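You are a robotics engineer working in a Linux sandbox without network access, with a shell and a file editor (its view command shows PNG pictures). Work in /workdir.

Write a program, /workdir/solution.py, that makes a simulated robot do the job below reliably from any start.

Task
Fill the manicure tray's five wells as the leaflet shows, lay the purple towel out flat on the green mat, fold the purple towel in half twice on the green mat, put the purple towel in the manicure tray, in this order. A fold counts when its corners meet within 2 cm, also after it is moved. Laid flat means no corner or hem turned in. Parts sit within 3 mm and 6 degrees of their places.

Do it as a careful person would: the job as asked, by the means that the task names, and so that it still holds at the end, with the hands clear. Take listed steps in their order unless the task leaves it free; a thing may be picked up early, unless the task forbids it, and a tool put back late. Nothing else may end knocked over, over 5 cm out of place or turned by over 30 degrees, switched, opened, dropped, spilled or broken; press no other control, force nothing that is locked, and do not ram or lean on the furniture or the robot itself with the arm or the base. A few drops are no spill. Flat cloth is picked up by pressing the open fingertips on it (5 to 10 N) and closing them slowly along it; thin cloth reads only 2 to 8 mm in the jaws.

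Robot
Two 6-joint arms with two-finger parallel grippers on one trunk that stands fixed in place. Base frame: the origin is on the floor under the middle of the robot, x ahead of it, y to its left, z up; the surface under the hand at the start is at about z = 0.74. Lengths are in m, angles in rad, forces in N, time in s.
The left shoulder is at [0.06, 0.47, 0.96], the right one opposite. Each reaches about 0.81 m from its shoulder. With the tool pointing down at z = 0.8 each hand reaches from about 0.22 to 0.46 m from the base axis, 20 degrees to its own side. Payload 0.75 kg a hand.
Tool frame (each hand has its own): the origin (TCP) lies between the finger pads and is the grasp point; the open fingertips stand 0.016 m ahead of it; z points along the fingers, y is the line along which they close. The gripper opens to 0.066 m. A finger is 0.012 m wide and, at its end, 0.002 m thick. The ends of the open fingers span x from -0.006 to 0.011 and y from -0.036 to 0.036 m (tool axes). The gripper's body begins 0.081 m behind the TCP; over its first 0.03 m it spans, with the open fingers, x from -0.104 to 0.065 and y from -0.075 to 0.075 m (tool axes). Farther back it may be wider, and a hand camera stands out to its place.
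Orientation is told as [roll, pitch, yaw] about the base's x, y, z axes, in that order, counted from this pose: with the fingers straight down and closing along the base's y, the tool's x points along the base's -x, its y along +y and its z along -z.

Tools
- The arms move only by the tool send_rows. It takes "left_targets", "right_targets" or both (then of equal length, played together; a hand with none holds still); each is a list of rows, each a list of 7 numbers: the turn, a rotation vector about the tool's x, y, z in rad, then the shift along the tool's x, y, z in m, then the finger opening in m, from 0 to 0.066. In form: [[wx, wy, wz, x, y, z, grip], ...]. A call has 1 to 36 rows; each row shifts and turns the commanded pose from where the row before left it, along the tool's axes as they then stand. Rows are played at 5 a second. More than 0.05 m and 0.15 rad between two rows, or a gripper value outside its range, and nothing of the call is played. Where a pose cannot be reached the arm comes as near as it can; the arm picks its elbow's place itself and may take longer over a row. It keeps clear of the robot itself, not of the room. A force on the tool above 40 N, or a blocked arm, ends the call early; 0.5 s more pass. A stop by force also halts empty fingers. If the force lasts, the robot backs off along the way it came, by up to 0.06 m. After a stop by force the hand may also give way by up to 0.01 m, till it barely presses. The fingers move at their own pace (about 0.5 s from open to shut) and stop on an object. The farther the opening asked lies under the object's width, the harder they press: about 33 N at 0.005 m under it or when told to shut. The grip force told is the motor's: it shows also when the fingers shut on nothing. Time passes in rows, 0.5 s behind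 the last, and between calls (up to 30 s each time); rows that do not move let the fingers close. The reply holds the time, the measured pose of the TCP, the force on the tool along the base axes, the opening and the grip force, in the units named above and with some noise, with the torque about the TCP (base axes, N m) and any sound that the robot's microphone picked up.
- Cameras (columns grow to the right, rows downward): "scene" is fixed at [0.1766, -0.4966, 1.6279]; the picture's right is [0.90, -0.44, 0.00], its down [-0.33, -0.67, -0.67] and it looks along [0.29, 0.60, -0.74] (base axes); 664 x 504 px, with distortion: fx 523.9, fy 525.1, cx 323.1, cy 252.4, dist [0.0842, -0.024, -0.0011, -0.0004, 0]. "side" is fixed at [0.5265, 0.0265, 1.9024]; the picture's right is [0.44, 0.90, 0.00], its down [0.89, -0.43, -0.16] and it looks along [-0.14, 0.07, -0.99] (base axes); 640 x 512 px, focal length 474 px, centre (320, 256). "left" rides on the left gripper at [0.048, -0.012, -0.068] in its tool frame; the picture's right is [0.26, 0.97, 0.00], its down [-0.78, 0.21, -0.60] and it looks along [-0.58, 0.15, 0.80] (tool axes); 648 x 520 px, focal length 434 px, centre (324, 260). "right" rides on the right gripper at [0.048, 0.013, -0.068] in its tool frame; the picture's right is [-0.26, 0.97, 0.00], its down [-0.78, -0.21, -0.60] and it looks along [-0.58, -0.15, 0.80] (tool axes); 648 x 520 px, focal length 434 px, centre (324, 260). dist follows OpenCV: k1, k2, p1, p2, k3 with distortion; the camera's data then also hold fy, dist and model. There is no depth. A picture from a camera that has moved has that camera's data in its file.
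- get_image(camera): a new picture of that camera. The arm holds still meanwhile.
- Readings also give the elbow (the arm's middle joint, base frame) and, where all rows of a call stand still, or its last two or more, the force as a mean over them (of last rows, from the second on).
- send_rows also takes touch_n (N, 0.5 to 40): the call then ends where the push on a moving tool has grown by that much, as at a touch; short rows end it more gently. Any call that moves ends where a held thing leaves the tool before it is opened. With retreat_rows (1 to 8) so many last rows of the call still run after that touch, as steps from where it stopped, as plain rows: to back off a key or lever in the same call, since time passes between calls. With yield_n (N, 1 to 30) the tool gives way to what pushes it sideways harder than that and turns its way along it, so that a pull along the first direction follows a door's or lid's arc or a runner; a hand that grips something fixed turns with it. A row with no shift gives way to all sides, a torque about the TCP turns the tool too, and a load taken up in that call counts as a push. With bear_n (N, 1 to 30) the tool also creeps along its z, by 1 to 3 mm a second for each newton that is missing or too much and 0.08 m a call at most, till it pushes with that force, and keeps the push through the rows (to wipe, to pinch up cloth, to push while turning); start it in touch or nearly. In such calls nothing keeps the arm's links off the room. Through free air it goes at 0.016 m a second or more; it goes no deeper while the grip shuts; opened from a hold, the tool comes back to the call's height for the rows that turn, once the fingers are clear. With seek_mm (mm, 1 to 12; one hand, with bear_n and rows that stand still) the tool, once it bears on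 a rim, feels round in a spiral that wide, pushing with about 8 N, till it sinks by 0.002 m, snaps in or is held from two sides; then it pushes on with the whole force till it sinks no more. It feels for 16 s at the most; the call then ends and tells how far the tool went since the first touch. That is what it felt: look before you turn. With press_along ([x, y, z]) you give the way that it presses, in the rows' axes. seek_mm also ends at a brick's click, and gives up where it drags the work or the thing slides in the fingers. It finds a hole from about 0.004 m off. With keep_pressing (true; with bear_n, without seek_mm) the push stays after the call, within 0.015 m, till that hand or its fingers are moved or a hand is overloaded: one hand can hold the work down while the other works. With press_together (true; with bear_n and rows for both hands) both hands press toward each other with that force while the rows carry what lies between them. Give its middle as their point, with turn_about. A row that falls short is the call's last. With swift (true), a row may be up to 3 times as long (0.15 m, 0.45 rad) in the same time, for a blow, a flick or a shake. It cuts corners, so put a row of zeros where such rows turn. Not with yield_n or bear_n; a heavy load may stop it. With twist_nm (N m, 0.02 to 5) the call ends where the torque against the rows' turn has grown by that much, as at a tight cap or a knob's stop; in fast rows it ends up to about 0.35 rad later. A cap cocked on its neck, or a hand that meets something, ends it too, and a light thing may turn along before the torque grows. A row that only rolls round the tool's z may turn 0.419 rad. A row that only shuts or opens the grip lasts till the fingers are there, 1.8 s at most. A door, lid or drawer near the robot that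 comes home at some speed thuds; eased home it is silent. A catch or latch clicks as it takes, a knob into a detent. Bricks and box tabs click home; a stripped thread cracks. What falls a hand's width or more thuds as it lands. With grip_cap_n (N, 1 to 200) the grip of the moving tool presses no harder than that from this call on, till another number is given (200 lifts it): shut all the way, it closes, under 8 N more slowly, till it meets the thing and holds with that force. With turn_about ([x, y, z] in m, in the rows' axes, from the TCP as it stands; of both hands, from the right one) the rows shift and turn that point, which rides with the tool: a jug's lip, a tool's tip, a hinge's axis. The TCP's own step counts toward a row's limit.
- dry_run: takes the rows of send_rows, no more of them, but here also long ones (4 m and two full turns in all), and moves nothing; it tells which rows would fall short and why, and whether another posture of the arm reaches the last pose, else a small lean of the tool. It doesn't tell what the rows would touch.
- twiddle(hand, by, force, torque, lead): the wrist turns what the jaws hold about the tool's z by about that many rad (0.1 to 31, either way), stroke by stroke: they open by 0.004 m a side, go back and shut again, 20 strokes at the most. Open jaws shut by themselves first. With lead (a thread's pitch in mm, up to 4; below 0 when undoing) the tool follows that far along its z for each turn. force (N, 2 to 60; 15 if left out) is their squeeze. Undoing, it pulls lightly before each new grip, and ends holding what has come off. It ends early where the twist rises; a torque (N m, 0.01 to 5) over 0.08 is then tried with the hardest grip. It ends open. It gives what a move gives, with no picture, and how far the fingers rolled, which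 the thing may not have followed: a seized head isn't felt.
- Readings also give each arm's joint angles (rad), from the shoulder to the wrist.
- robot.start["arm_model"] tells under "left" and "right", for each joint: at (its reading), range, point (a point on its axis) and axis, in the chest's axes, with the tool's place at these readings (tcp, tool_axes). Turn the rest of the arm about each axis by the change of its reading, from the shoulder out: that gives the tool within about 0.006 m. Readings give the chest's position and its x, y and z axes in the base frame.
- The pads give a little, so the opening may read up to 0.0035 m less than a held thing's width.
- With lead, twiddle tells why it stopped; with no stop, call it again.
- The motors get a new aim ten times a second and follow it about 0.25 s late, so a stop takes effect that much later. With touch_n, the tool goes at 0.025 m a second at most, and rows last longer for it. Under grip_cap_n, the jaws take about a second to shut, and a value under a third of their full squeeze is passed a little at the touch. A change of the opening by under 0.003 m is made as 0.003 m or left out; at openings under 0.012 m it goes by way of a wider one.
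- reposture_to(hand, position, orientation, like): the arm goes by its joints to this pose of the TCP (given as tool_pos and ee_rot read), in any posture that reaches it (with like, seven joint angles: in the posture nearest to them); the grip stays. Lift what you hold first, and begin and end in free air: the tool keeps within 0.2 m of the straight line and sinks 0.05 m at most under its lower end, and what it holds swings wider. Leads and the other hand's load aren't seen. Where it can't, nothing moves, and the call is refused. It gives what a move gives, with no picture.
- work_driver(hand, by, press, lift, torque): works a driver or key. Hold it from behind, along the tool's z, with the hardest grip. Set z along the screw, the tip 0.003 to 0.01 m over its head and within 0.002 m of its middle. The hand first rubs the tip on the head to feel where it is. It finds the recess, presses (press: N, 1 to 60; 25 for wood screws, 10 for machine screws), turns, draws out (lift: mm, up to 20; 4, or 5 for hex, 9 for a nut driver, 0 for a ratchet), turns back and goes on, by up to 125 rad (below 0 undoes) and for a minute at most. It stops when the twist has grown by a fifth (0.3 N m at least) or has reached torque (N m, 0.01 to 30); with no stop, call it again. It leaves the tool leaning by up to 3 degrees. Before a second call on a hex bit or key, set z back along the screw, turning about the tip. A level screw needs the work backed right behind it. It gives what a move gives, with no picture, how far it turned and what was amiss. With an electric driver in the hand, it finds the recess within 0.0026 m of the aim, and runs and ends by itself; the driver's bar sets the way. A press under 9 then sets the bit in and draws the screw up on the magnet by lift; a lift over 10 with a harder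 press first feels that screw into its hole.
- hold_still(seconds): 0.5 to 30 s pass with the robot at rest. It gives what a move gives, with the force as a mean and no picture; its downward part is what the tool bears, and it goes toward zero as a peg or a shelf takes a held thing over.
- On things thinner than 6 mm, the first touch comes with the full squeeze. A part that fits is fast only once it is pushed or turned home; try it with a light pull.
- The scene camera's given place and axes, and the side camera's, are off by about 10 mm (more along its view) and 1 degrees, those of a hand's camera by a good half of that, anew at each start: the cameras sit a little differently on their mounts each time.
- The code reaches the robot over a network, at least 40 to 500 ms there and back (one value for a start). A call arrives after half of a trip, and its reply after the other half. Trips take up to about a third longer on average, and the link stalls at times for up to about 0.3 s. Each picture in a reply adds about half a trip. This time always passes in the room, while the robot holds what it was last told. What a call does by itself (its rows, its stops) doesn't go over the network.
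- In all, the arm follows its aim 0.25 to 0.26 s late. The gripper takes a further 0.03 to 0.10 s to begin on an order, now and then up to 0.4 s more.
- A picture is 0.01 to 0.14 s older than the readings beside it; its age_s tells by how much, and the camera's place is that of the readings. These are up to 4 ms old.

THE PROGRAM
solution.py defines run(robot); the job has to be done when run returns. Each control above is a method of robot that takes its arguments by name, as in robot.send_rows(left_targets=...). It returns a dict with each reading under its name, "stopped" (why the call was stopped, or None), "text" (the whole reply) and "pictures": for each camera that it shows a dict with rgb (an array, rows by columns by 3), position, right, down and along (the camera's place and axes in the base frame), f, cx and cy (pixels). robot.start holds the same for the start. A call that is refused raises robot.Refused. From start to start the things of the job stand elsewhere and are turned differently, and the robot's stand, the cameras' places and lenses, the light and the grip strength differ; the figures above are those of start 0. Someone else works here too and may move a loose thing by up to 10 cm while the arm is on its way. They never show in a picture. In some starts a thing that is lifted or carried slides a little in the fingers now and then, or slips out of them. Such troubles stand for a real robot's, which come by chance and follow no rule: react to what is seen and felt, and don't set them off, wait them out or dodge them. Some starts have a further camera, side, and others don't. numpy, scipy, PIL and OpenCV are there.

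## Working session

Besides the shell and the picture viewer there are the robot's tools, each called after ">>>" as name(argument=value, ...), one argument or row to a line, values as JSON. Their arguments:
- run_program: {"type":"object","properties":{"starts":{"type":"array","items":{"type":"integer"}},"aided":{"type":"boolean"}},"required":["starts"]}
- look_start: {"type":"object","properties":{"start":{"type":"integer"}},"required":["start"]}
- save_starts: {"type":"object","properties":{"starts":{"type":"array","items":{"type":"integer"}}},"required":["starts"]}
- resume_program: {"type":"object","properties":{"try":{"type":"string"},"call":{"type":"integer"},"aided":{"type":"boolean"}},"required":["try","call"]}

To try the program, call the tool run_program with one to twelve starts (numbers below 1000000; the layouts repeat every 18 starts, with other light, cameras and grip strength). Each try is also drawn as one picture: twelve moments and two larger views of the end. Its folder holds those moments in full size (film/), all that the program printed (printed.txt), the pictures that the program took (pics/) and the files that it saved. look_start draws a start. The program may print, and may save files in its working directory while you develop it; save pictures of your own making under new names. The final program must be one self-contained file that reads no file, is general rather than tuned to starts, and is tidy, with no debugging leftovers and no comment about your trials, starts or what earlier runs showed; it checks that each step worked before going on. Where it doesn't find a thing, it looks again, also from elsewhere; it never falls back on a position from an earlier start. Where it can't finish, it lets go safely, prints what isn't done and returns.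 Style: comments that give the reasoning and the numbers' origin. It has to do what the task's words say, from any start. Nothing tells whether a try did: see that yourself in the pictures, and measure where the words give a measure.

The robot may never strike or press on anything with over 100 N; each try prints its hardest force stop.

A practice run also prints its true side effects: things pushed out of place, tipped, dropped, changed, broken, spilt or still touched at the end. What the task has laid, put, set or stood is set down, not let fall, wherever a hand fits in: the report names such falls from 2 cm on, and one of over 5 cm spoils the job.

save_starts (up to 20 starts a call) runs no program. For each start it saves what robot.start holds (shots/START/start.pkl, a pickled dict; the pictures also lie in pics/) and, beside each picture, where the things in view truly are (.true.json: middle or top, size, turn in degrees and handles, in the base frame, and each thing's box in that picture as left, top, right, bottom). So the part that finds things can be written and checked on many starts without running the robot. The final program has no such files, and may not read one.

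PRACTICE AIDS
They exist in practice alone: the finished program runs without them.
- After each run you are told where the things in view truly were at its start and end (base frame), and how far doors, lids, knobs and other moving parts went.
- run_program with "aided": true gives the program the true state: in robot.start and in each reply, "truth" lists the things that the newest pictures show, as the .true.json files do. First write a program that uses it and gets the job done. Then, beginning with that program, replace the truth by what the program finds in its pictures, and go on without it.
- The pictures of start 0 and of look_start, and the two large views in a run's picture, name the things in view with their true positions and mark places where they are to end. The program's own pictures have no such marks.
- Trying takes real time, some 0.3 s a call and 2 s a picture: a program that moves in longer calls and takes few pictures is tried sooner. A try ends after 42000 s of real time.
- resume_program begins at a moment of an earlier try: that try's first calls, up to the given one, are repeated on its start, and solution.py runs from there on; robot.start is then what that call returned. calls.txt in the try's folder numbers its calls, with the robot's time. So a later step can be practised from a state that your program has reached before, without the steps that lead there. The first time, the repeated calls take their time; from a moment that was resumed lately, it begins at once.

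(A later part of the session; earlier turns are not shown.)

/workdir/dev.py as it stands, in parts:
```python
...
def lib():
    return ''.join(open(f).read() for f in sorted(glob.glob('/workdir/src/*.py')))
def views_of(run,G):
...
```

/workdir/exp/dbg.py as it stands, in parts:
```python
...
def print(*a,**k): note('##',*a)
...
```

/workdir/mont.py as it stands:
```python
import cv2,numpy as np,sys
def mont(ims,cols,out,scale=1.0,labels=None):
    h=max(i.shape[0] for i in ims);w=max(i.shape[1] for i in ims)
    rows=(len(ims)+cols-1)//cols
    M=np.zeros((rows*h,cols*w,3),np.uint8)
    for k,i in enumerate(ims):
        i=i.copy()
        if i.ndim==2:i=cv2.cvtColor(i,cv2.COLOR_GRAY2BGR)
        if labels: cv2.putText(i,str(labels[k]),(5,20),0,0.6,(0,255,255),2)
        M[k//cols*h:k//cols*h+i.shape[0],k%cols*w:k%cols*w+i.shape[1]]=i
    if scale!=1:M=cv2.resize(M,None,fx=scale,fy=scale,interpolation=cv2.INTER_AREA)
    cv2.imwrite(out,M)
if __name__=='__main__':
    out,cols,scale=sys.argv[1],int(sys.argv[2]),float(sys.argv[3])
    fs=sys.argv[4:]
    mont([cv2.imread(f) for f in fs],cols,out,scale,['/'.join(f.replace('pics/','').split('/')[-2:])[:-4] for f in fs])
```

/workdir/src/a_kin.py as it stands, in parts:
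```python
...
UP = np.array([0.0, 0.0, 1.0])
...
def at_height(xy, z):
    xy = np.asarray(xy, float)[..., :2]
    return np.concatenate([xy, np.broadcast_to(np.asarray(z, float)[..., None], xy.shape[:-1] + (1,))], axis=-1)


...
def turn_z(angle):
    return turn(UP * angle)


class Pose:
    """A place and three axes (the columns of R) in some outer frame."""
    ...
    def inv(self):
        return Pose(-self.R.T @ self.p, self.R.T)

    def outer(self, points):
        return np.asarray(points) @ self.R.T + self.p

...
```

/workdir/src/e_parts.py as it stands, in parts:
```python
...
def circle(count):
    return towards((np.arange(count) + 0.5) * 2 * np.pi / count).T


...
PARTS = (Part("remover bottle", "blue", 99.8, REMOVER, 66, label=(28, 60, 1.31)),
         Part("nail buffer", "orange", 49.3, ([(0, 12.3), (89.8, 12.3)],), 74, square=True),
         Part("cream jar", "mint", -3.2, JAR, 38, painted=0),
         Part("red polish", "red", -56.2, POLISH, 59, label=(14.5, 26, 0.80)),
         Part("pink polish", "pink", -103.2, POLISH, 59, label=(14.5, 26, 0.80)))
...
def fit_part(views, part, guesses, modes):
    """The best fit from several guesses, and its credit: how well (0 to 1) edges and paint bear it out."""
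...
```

>>> run_program(
  starts=[3,4,5,9,13,15],
  aided=true,
)

```text
start 3: the program ran to its end; ended at 543 s after 319 calls; force stops 0; side effects: none; picture: runs/010_start3/film.png
truly, at the start (base frame, m): manicure tray middle [0.649, 0.455, 0.751], turned 0.0 degrees; red polish bottle middle [0.353, 0.238, 0.775], turned -115.0 degrees; remover bottle middle [0.446, 0.559, 0.789], turned 178.0 degrees; cuticle cream jar middle [0.423, 0.406, 0.76], turned 31.0 degrees; pink polish bottle middle [0.432, -0.351, 0.775], turned -171.0 degrees; nail buffer block middle [0.447, -0.217, 0.785], turned -25.0 degrees; purple towel middle [0.671, -0.329, 0.764], its own corners [[0.621, -0.237, 0.743], [0.641, -0.363, 0.742], [0.749, -0.442, 0.743], [0.705, -0.189, 0.743]], 26% lying open; green mat top [0.561, 0.07, 0.743], turned 90.0 degrees; manicure tray top [0.617, 0.454, 0.746], turned 90.0 degrees
truly, at the end (base frame, m): manicure tray middle [0.643, 0.454, 0.751], turned -1.0 degrees; red polish bottle middle [0.746, 0.397, 0.783], turned -86.0 degrees; remover bottle middle [0.747, 0.552, 0.797], turned -91.0 degrees; cuticle cream jar middle [0.746, 0.45, 0.768], turned -45.0 degrees; pink polish bottle middle [0.745, 0.349, 0.783], turned -89.0 degrees; nail buffer block middle [0.747, 0.503, 0.793], turned -2.0 degrees; purple towel middle [0.671, -0.329, 0.764], its own corners [[0.621, -0.237, 0.743], [0.641, -0.363, 0.742], [0.749, -0.442, 0.743], [0.705, -0.189, 0.743]], 26% lying open; green mat top [0.561, 0.07, 0.743], turned 90.0 degrees; manicure tray top [0.611, 0.455, 0.746], turned 89.0 degrees; white round bead middle [0.556, -0.54, 0.753], turned -90.0 degrees; purple round bead middle [0.506, -0.59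, 0.753], turned -90.0 degrees; black round bead middle [0.556, -0.59, 0.753], turned -90.0 degrees; gold flat bead middle [0.606, -0.54, 0.75], turned -90.0 degrees; red round bead middle [0.606, -0.59, 0.753], turned -90.0 degrees
[319 543s v110] end real 625 cpu 78 MB 304

start 4: the program ran to its end; ended at 914 s after 522 calls; force stops 0; side effects: none; picture: runs/010_start4/film.png
truly, at the start (base frame, m): manicure tray middle [0.643, 0.522, 0.751], turned 1.0 degrees; red polish bottle middle [0.382, 0.398, 0.775], turned -11.0 degrees; remover bottle middle [0.32, 0.488, 0.789], turned 163.0 degrees; cuticle cream jar middle [0.369, 0.597, 0.76], turned -46.0 degrees; pink polish bottle middle [0.311, -0.007, 0.775], turned -1.0 degrees; nail buffer block middle [0.411, -0.158, 0.785], turned 40.0 degrees; purple towel middle [0.596, -0.217, 0.762], its own corners [[0.514, -0.136, 0.743], [0.57, -0.273, 0.743], [0.688, -0.317, 0.743], [0.594, -0.162, 0.791]], 25% lying open; green mat top [0.511, 0.12, 0.743], turned 90.0 degrees; manicure tray top [0.612, 0.521, 0.746], turned 91.0 degrees
truly, at the end (base frame, m): manicure tray middle [0.547, 0.487, 0.751], turned -2.0 degrees; red polish bottle middle [0.649, 0.428, 0.783], turned -92.0 degrees; remover bottle middle [0.654, 0.584, 0.797], turned -100.0 degrees; cuticle cream jar middle [0.651, 0.481, 0.768], turned -168.0 degrees; pink polish bottle middle [0.647, 0.381, 0.783], turned -91.0 degrees; nail buffer block middle [0.651, 0.534, 0.793], turned -2.0 degrees; purple towel middle [0.596, -0.217, 0.762], its own corners [[0.514, -0.136, 0.743], [0.57, -0.273, 0.743], [0.688, -0.317, 0.743], [0.594, -0.162, 0.791]], 25% lying open; green mat top [0.511, 0.12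, 0.743], turned 90.0 degrees; manicure tray top [0.516, 0.488, 0.746], turned 88.0 degrees; purple round bead middle [0.456, -0.54, 0.753], turned -90.0 degrees; white round bead middle [0.506, -0.49, 0.753], turned -90.0 degrees; black round bead middle [0.506, -0.54, 0.753], turned -90.0 degrees; gold flat bead middle [0.556, -0.49, 0.75], turned -90.0 degrees; red round bead middle [0.556, -0.54, 0.753], turned -90.0 degrees
[522 914s v192] end real 1226 cpu 88 MB 311

start 5: the program ran to its end; ended at 436 s after 266 calls; force stops 0; side effects: none; picture: runs/010_start5/film.png
truly, at the start (base frame, m): manicure tray middle [0.559, 0.52, 0.751], turned -3.0 degrees; red polish bottle middle [0.359, 0.629, 0.775], turned 39.0 degrees; remover bottle middle [0.343, 0.471, 0.789], turned -26.0 degrees; cuticle cream jar middle [0.32, 0.401, 0.76], turned 110.0 degrees; pink polish bottle middle [0.371, -0.231, 0.775], turned -52.0 degrees; nail buffer block middle [0.407, -0.166, 0.785], turned -103.0 degrees; purple towel middle [0.572, -0.206, 0.761], its own corners [[0.533, -0.09, 0.76], [0.516, -0.24, 0.743], [0.626, -0.323, 0.743], [0.591, -0.155, 0.783]], 26% lying open; green mat top [0.511, 0.12, 0.743], turned 90.0 degrees; manicure tray top [0.528, 0.521, 0.746], turned 87.0 degrees
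truly, at the end (base frame, m): manicure tray middle [0.557, 0.519, 0.751], turned -2.0 degrees; red polish bottle middle [0.658, 0.458, 0.783], turned -94.0 degrees; remover bottle middle [0.665, 0.614, 0.797], turned -93.0 degrees; cuticle cream jar middle [0.661, 0.512, 0.768], turned -13.0 degrees; pink polish bottle middle [0.656, 0.411, 0.783], turned -93.0 degrees; nail buffer block middle [0.663, 0.565, 0.793], turned -90.0 degrees; purple towel middle [0.572, -0.206, 0.761], its own corners [[0.533, -0.09, 0.76], [0.516, -0.24, 0.743], [0.626, -0.323, 0.743], [0.591, -0.155, 0.783]], 26% lying open; green mat top [0.511, 0.12, 0.743], turned 90.0 degrees; manicure tray top [0.526, 0.521, 0.746], turned 88.0 degrees; white round bead middle [0.506, -0.49, 0.753], turned -90.0 degrees; purple round bead middle [0.456, -0.54, 0.753], turned -90.0 degrees; black round bead middle [0.506, -0.54, 0.753], turned -90.0 degrees; gold flat bead middle [0.556, -0.49, 0.75], turned -90.0 degrees; red round bead middle [0.556, -0.54, 0.753], turned -90.0 degrees; charm pin middle [0.526, -0.64, 0.813], turned -90.0 degrees
[266 436s v98] end real 513 cpu 67 MB 303

start 9: the program ran to its end; ended at 473 s after 266 calls; force stops 0; side effects: none; picture: runs/010_start9/film.png
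truly, at the start (base frame, m): manicure tray middle [0.643, 0.477, 0.751], turned 88.0 degrees; red polish bottle middle [0.306, 0.2, 0.775], turned 3.0 degrees; remover bottle middle [0.329, 0.36, 0.789], turned 120.0 degrees; cuticle cream jar middle [0.427, 0.437, 0.76], turned -6.0 degrees; pink polish bottle middle [0.309, -0.164, 0.775], turned -20.0 degrees; nail buffer block middle [0.462, -0.227, 0.785], turned 54.0 degrees; purple towel middle [0.57, -0.345, 0.762], its own corners [[0.508, -0.251, 0.743], [0.527, -0.393, 0.743], [0.651, -0.448, 0.743], [0.59, -0.195, 0.743]], 29% lying open; green mat top [0.511, 0.07, 0.743], turned 90.0 degrees; manicure tray top [0.642, 0.446, 0.746], turned 178.0 degrees
truly, at the end (base frame, m): manicure tray middle [0.642, 0.477, 0.751], turned 89.0 degrees; red polish bottle middle [0.701, 0.579, 0.783], turned -3.0 degrees; remover bottle middle [0.544, 0.582, 0.797], turned 0.0 degrees; cuticle cream jar middle [0.648, 0.58, 0.768], turned -112.0 degrees; pink polish bottle middle [0.748, 0.578, 0.783], turned 0.0 degrees; nail buffer block middle [0.595, 0.581, 0.793], turned 177.0 degrees; purple towel middle [0.57, -0.345, 0.762], its own corners [[0.508, -0.251, 0.743], [0.527, -0.393, 0.743], [0.651, -0.448, 0.743], [0.59, -0.195, 0.743]], 29% lying open; green mat top [0.511, 0.07, 0.743], turned 90.0 degrees; manicure tray top [0.642, 0.446, 0.746], turned 179.0 degrees; white round bead middle [0.506, -0.54, 0.753], turned -90.0 degrees; purple round bead middle [0.456, -0.59, 0.753], turned -90.0 degrees; black round bead middle [0.506, -0.59, 0.753], turned -90.0 degrees; red round bead middle [0.556, -0.59, 0.753], turned -90.0 degrees; charm pin middle [0.526, -0.69, 0.813], turned -90.0 degrees
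[266 473s v99] end real 530 cpu 71 MB 303

start 13: the program ran to its end; ended at 487 s after 296 calls; force stops 0; side effects: none; picture: runs/010_start13/film.png
truly, at the start (base frame, m): manicure tray middle [0.521, 0.48, 0.751], turned -82.0 degrees; red polish bottle middle [0.27, 0.36, 0.775], turned 84.0 degrees; remover bottle middle [0.325, 0.566, 0.789], turned 120.0 degrees; cuticle cream jar middle [0.282, 0.464, 0.76], turned 67.0 degrees; pink polish bottle middle [0.278, -0.228, 0.775], turned 115.0 degrees; nail buffer block middle [0.346, -0.292, 0.785], turned 177.0 degrees; purple towel middle [0.545, -0.335, 0.763], its own corners [[0.472, -0.248, 0.743], [0.511, -0.378, 0.742], [0.634, -0.43, 0.743], [0.551, -0.276, 0.775]], 26% lying open; green mat top [0.461, 0.07, 0.743], turned 90.0 degrees; manicure tray top [0.516, 0.511, 0.746], turned 8.0 degrees
truly, at the end (base frame, m): manicure tray middle [0.521, 0.48, 0.751], turned -82.0 degrees; red polish bottle middle [0.48, 0.37, 0.783], turned -171.0 degrees; remover bottle middle [0.634, 0.392, 0.797], turned -173.0 degrees; cuticle cream jar middle [0.533, 0.378, 0.768], turned 56.0 degrees; pink polish bottle middle [0.434, 0.363, 0.783], turned -163.0 degrees; nail buffer block middle [0.585, 0.385, 0.793], turned 8.0 degrees; purple towel middle [0.545, -0.335, 0.763], its own corners [[0.472, -0.248, 0.743], [0.511, -0.378, 0.742], [0.634, -0.43, 0.743], [0.551, -0.276, 0.775]], 26% lying open; green mat top [0.461, 0.07, 0.743], turned 90.0 degrees; manicure tray top [0.516, 0.511, 0.746], turned 8.0 degrees; white round bead middle [0.456, -0.54, 0.753], turned -90.0 degrees; purple round bead middle [0.406, -0.59, 0.753], turned -90.0 degrees; gold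 flat bead middle [0.506, -0.54, 0.75], turned -90.0 degrees; black round bead middle [0.456, -0.59, 0.753], turned -90.0 degrees; red round bead middle [0.506, -0.59, 0.753], turned -90.0 degrees; charm pin middle [0.476, -0.69, 0.813], turned -90.0 degrees
[296 487s v107] end real 562 cpu 89 MB 313

start 15: the program ran to its end; ended at 558 s after 271 calls; force stops 0; side effects: none; picture: runs/010_start15/film.png
truly, at the start (base frame, m): manicure tray middle [0.522, 0.473, 0.751], turned 172.0 degrees; red polish bottle middle [0.322, 0.372, 0.775], turned -60.0 degrees; remover bottle middle [0.292, 0.452, 0.789], turned -9.0 degrees; cuticle cream jar middle [0.322, 0.545, 0.76], turned -109.0 degrees; pink polish bottle middle [0.326, -0.284, 0.775], turned 171.0 degrees; nail buffer block middle [0.392, -0.31, 0.785], turned -172.0 degrees; purple towel middle [0.491, -0.273, 0.761], its own corners [[0.459, -0.168, 0.743], [0.411, -0.281, 0.743], [0.554, -0.377, 0.743], [0.524, -0.225, 0.775]], 28% lying open; green mat top [0.461, 0.07, 0.743], turned 90.0 degrees; manicure tray top [0.553, 0.469, 0.746], turned -98.0 degrees
truly, at the end (base frame, m): manicure tray middle [0.522, 0.473, 0.751], turned 172.0 degrees; red polish bottle middle [0.429, 0.543, 0.783], turned 80.0 degrees; remover bottle middle [0.406, 0.389, 0.797], turned 82.0 degrees; cuticle cream jar middle [0.421, 0.491, 0.768], turned 153.0 degrees; pink polish bottle middle [0.436, 0.59, 0.783], turned 84.0 degrees; nail buffer block middle [0.414, 0.438, 0.793], turned 82.0 degrees; purple towel middle [0.491, -0.273, 0.761], its own corners [[0.459, -0.168, 0.743], [0.411, -0.281, 0.743], [0.554, -0.377, 0.743], [0.524, -0.225, 0.775]], 28% lying open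; green mat top [0.461, 0.07, 0.743], turned 90.0 degrees; manicure tray top [0.553, 0.469, 0.746], turned -98.0 degrees; white round bead middle [0.456, -0.54, 0.753], turned -90.0 degrees; purple round bead middle [0.406, -0.59, 0.753], turned -90.0 degrees; gold flat bead middle [0.506, -0.54, 0.75], turned -90.0 degrees; black round bead middle [0.456, -0.59, 0.753], turned -90.0 degrees; red round bead middle [0.506, -0.59, 0.753], turned -90.0 degrees; charm pin middle [0.476, -0.69, 0.813], turned -90.0 degrees
[271 558s v103] end real 596 cpu 84 MB 291
```

```bash
cd /workdir; grep -H "##\|!!\|sweep" runs/010_*/notes.txt | cut -c1-170; for f in runs/010_*; do echo -n "$f holds per put: "; awk '/ hold /{n++} /release/{printf "%d ",n;n=0}' $f/notes.txt; echo; done
```

```text
runs/010_start4/notes.txt:[191 343s v76] ## nail buffer: it did not go down into its well
runs/010_start4/notes.txt:[282 513s v108] ## nail buffer: it did not go down into its well
runs/010_start4/notes.txt:[334 593s v128] sweep
runs/010_start13 holds per put: 1 3 1 3 3 3 1 3 
runs/010_start15 holds per put: 3 1 3 3 3 1 3 
runs/010_start3 holds per put: 1 3 1 3 3 1 3 1 3 
runs/010_start4 holds per put: 1 3 39 1 3 3 3 3 
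runs/010_start5 holds per put: 3 1 3 3 3 1 3 
runs/010_start9 holds per put: 3 3 1 3 1 3 3 
```

```bash
cd /workdir && awk '{n=substr($1,2)+0; if(n>=85&&n<=360)print}' runs/010_start4/notes.txt | grep -v "  miss" | grep "reg\|##\|sweep\|locate\|plan" | cut -c1-130 | sed 's/  */ /g' | awk 'NR<12||NR>38'; rm -f v/m.png; T=1 python3 show.py 2 1 010_4 48 49 126 127
```

```text
[86 146s v42] reg True tray err [ 1. -0.] -0.1 [0.641, 0.52, 0.751]
[94 160s v44] reg True tray err [ 0.3 -0.7] 0.1 [0.641, 0.52, 0.751]
[94 160s v44] locate remover bottle [739.7 619.8 747.1] [0.96] err [ 0.3 -1.7 -0.4] yaw 0 tilt 0/0
[98 168s v46] reg True tray err [ 0.8 -0.1] 0.1 [0.641, 0.52, 0.751]
[98 168s v46] locate nail buffer [ 407.5 -159.4 738.4] [1.0] err [ 0.7 -0.2 -1.7] yaw 1 tilt 0/0
[98 168s v46] plan left lean 0.82 [740. 569.6 748. ]
[109 186s v48] plan left lean 0.82 [740. 569.6 748. ]
[116 202s v50] reg True tray err [0.7 0.1] 0.1 [0.641, 0.52, 0.751]
[119 204s v52] reg True tray err [0.8 0.2] 0.1 [0.641, 0.52, 0.751]
[127 219s v54] reg True tray err [0.8 0.2] 0.1 [0.641, 0.52, 0.751]
[130 221s v56] reg True tray err [0.8 0.2] 0.1 [0.641, 0.52, 0.751]
[282 513s v108] reg True tray err [-0.8 -0.9] 0.2 [0.637, 0.521, 0.751]
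[282 513s v108] ## nail buffer: it did not go down into its well
[285 517s v108] plan left lean 0.82 [733.3 571.8 748. ]
[293 531s v110] reg True tray err [ 0.9 -0.3] 0.2 [0.635, 0.52, 0.751]
[296 533s v112] reg True tray err [ 0.5 -0.4] 0.2 [0.635, 0.52, 0.751]
[302 549s v114] reg True tray err [0.6 0.5] -0.6 [0.634, 0.519, 0.751]
[307 554s v116] reg True tray err [1.8 0.6] -0.0 [0.629, 0.518, 0.751]
[310 556s v118] reg True tray err [1. 0.4] 0.2 [0.629, 0.518, 0.751]
[314 561s v120] reg True tray err [0.7 0.4] 0.3 [0.629, 0.518, 0.751]
[319 565s v122] reg True tray err [0.7 0.3] 0.3 [0.629, 0.518, 0.751]
[322 567s v124] reg True tray err [0.8 0.5] 0.4 [0.629, 0.518, 0.751]
[326 572s v126] reg True tray err [0.8 0.4] 0.4 [0.629, 0.518, 0.751]
[334 593s v128] reg False tray err [80.8 30.4] 5.4 [0.549, 0.488, 0.751]
[334 593s v128] sweep
[348 609s v138] reg False tray err [80.8 30.4] 5.4 [0.549, 0.488, 0.751]
[353 627s v140] reg True tray err [ 0. -0.9] 0.1 [0.549, 0.488, 0.751]
[353 627s v140] locate nail buffer [588.7 397.1 758.1] [0.99] err [ 0.9 -0. -0.1] yaw -4 tilt 90/90
[353 627s v140] plan left lean -0.97 [460. 120. 743.]
```

View /workdir/v/m.png

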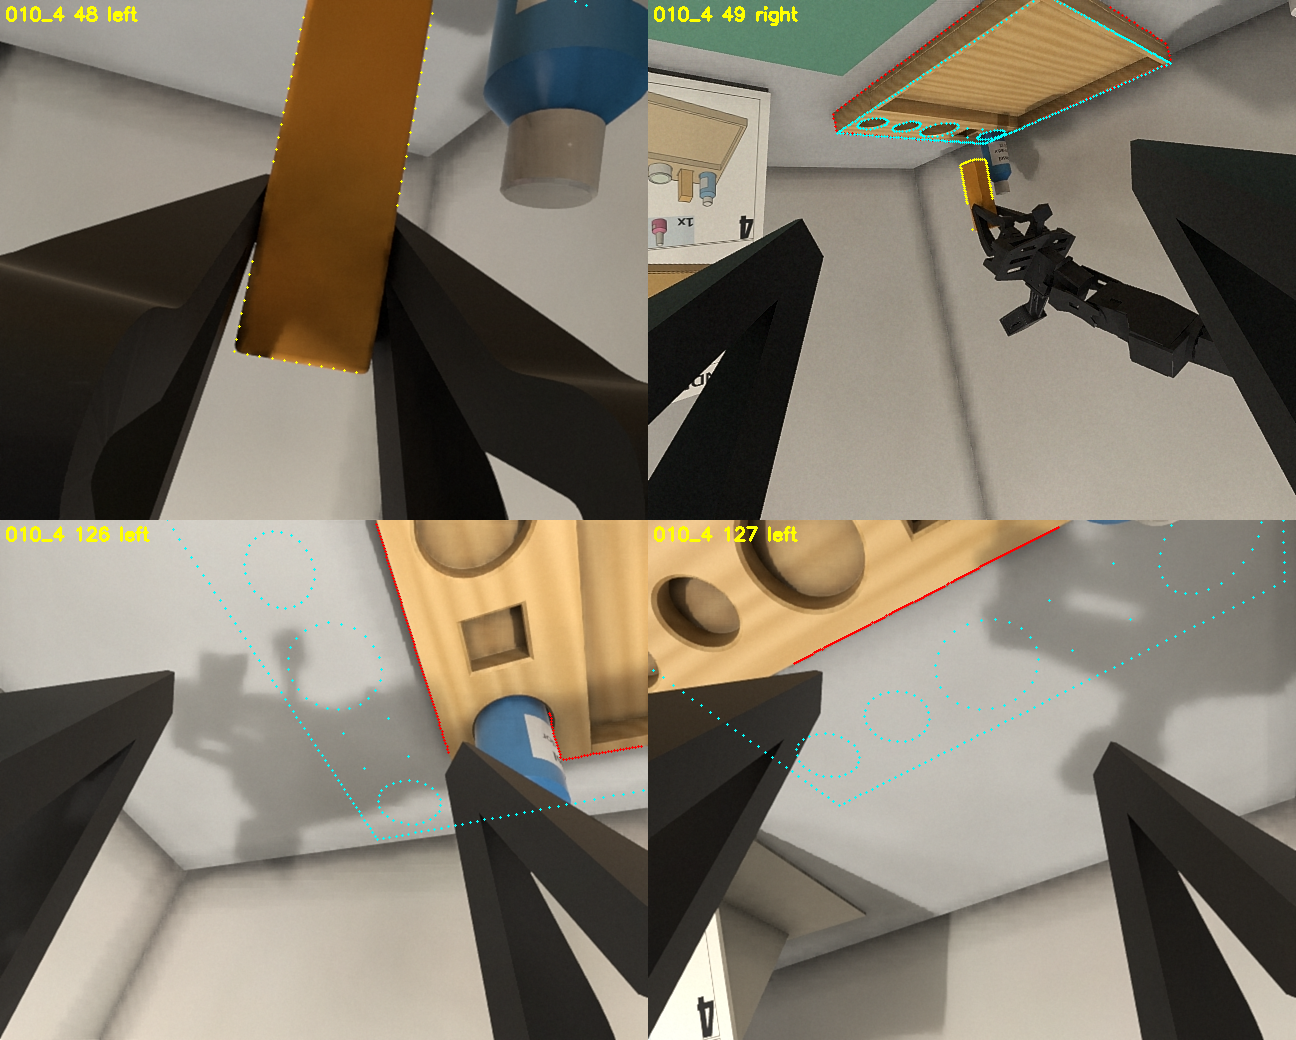

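```bash
cd /workdir && f(){ awk -v a=$2 -v b=$3 '{n=substr($1,2)+0; if(n>=a&&n<=b)print}' runs/010_start$1/notes.txt | grep -v reg| cut -c1-175 | sed 's/  */ /g'; echo; }; f 4 116 160; f 4 316 330; sed -n 322,332p runs/010_start4/calls.txt | cut -c1-250;  rm -f v/m.png; python3 show.py 3 0.8 010_4 50 122 124 51 123 125
```

```text
[116 202s v50] hold [0.64] w 24.0 [50.2 -0.2 49.7] miss [ 2.2 1.8 1.7 -0.7 1.8 -0.3] err [ 2.5 -0.6 -1.6] yaw -0 tilt 3/0
[119 204s v52] hold [0.63] w 24.0 [50.7 -0.5 49.5] miss [-2.3 -0.1 3.3 -1.3 1.2 -0.8] err [ 2.3 -1.2 -1.6] yaw 0 tilt 1/3
[120 207s v52] miss [16.6 -8.2 27.5 0.9 6.2 -6.6]
[121 213s v52] miss [16.3 -4. 25.9 -0.8 5.8 -6.5]
[122 215s v52] miss [ 23. -1.1 28. -1.2 5.4 -15.2]
[127 219s v54] hold [0.63] w 24.0 [51.6 0.1 47.4] miss [-1.4 4.3 -3.2 -0.5 -1.2 -4.4] err [ 2.6 -1.2 -1. ] yaw 0 tilt 2/1
[130 221s v56] hold [0.7] w 24.0 [52.2 -0.5 46.3] miss [ 29.7 -32.9 37.9 4.6 9.8 4.5] err [ 1.5 -1.1 -1.6] yaw 0 tilt 3/1
[131 224s v56] miss [52.1 17.3 74.3 -2.2 17.8 -6.6]
[132 231s v56] miss [50.1 29.1 79.7 -5.2 18.2 -6.8]
[133 232s v56] miss [ 50.7 50.7 83. -7.3 18.4 -15.5]
[138 236s v58] hold [0.82] w 24.0 [54. 0.3 40.4] miss [ 17.8 -16.8 30.7 1.3 8.1 1.6] err [ 2. -1.2 -0.9] yaw 1 tilt 6/3
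[141 239s v60] hold [0.66] w 24.0 [52.5 0.4 43.4] miss [-548.9 34.2 417.2 -4.4 14.7 -1.7] err [ 2. 0. -1.7] yaw 0 tilt 32/32
[142 245s v60] miss [108.1 36.6 -4.2 -3.7 -6.9 -6.9]
[143 252s v60] miss [101.8 46.3 -1. -6.5 -7.8 -8.9]
[144 253s v60] miss [102.4 57. -3.8 -7.7 -7.7 -16.5]
[149 258s v62] hold [0.76] w 24.0 [51.8 0.3 44.3] miss [46.7 -7.1 46.6 0.6 9.6 0.6] err [ 2.3 -0.9 -1.7] yaw 1 tilt 3/4
[152 259s v64] hold [0.73] w 24.0 [52.8 0.5 44. ] miss [36.2 -8.7 65.2 2.3 11.4 3.9] err [ 1.7 -0.5 -0.8] yaw 1 tilt 2/2
[153 263s v64] miss [-189.5 58.8 206.1 -6.3 9.7 -7.2]
[157 292s v64] miss [-207.7 61.5 212.8 -6.9 6.6 -6.3]
[158 294s v64] miss [-316.7 59.7 292.7 -7.7 10.5 -15.4]

[319 565s v122] hold [0.85] w 24.3 [53.3 2.1 13.3] miss [-750.1 -147.6 696.7 12.7 64.9 39.1] err [ 1.2 -0. -1.2] yaw 1 tilt 46/47
[322 567s v124] hold [0.79] w 24.6 [53.9 4.4 12.9] miss [-792.8 -112. 765.7 15.1 80. 29.7] err [ 3.6 -0.9 -1.4] yaw 3 tilt 47/49
[323 571s v124] miss [-799.3 -66.4 793.6 15.4 89.7 13.5]
[324 572s v124] miss [-794.9 -48.3 798.1 13.1 90. 4.9]
[326 572s v126] hold [0.54] w 28.5 [57. 5.3 15.3] miss [-794.9 -48.3 798.2 13.1 90. 4.9] err [ 8.8 -5. -5.9] yaw 14 tilt 47/65
[326 572s v126] release miss [-794.9 -48.3 798.2 13.1 90. 4.9] tray [626.1 517. 57.9]

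322 567.7 s get_image
323 570.7 s send_rows
324 572.2 s send_rows
325 572.3 s get_image
326 572.6 s get_image
327 574.8 s send_rows
328 577.2 s send_rows
329 578.6 s send_rows
330 583.0 s send_rows
331 589.1 s send_rows
332 589.3 s get_image
```

View /workdir/v/m.png

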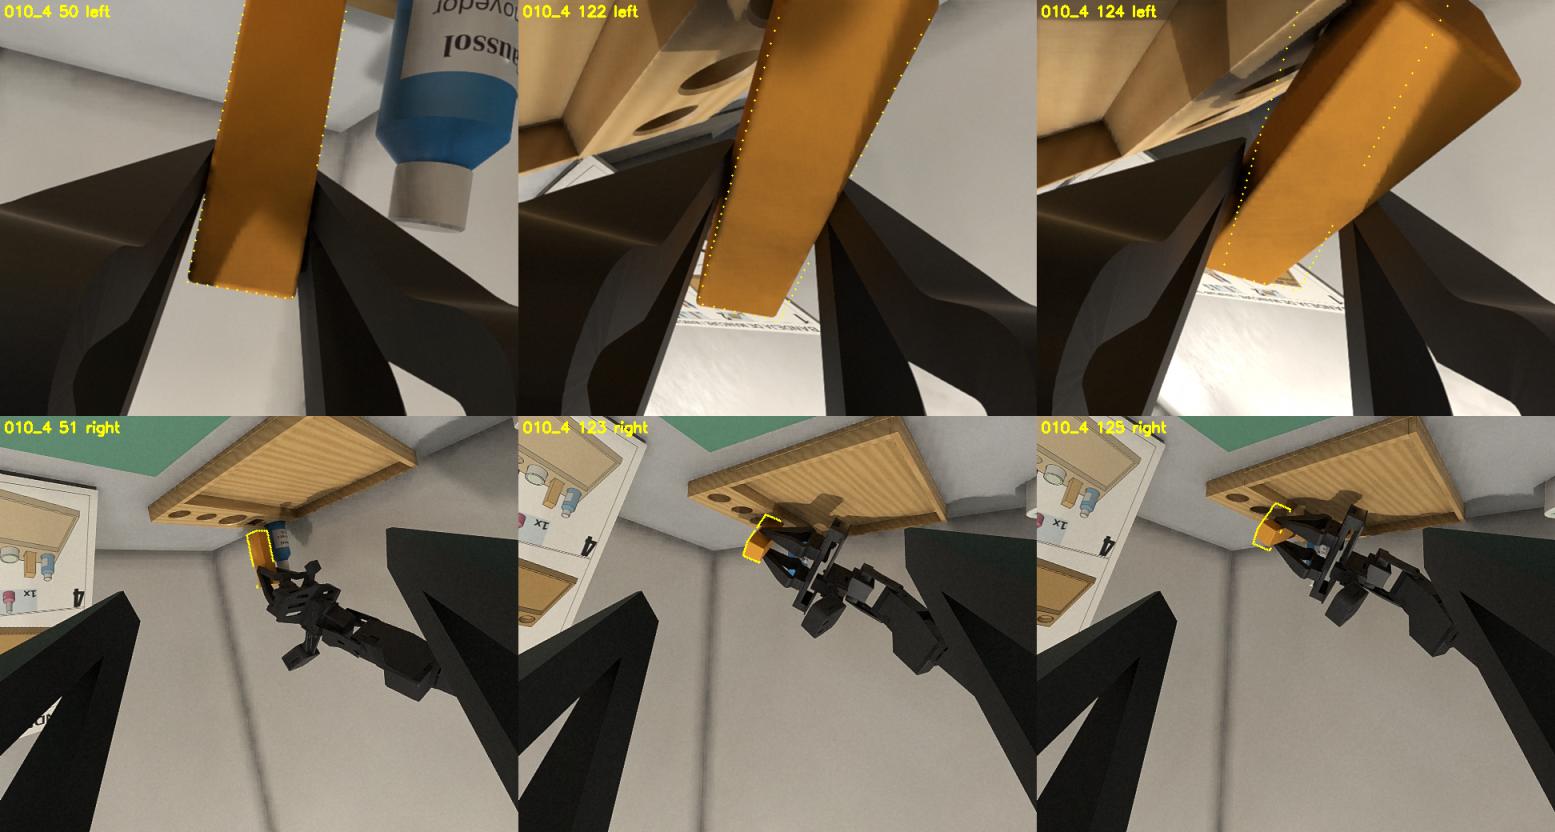

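```bash
cd /workdir && cat > exp/t8.py <<'E'
from dev import *
G={};exec(lib(),G);globals().update({k:v for k,v in G.items() if k[:2]!='__'})
np.set_printoptions(precision=1,suppress=True,linewidth=200)
import sys
sets=[]
for r in ['010_start3','010_start4','010_start5','010_start9','010_start13','010_start15','008_start1','008_start8','008_start12']:
    V=views_of(r,G);L=V.log;n=0
    for i in range(26,len(L)-1):
        a,b=L[i],L[i+1]
        if 'fit' in a and 'fit' in b and a['fit'][0]==1 and np.all(a['fit'][1]==b['fit'][1]) and a['cam']!=b['cam'] and n<3:
            n+=1;x=a['x'][a['slot']['mat']];T=b['truth']
            W=Pose([x[0],x[1],.74],turn_z(x[2]))@Pose(at_height(T['green matT']['top'],.74),np.eye(3)).inv()
            sets.append(([V[i],V[i+1]],Pose(*a['fit'][4:6]),a['fit'][6],W.outer(T['nail buffer block']['centre'])))
p=PARTS[1]
for h,rr in [(12.3,0.01),(12.3,1),(12.3,2),(12.5,1.5),(12.5,2.5),(12.5,3.5),(12.1,1)]:
    ring=np.array([np.sign(c)*(h-rr)+c*rr for c in circle(16)])/1000
    p.solids=[np.vstack([at_height(ring,z) for z in (0,.0898)])]
    out=[]
    for vs,g,m,t in sets:
        P,c=fit_part(vs,p,[g],m);out.append(np.r_[c,(P.outer(UP*.045)-t)*1000])
    out=np.array(out);print(h,rr,'credit %.3f min %.2f'%(out[:,0].mean(),out[:,0].min()),'mean',out[:,1:].mean(0),'sd',out[:,1:].std(0),'max',np.abs(out[:,1:]).max(0))
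E
time python3 - < exp/t8.py
```

```text
12.3 0.01 credit 0.912 min 0.63 mean [ 0.6  0.  -0.6] sd [0.9 0.8 0.9] max [2.6 2.1 2.1]
12.3 1 credit 0.937 min 0.74 mean [ 0.4  0.  -0.4] sd [0.7 0.9 0.9] max [1.6 2.2 1.6]
12.3 2 credit 0.926 min 0.77 mean [ 0.1 -0.  -0.2] sd [0.6 0.9 0.9] max [1.2 2.2 1.7]
12.5 1.5 credit 0.924 min 0.62 mean [ 0.6  0.1 -0.7] sd [0.9 0.9 1. ] max [2.6 2.2 2.5]
12.5 2.5 credit 0.930 min 0.75 mean [ 0.4 -0.  -0.5] sd [0.7 0.9 1. ] max [1.7 2.3 2.7]
12.5 3.5 credit 0.862 min 0.75 mean [ 0.1 -0.  -0.3] sd [0.7 1.  1. ] max [1.4 2.3 2.3]
12.1 1 credit 0.929 min 0.78 mean [-0.  -0.1 -0.1] sd [0.6 0.9 1. ] max [1.4 2.1 1.7]
real	0m16.276s
user	0m26.492s
sys	0m2.194s
```

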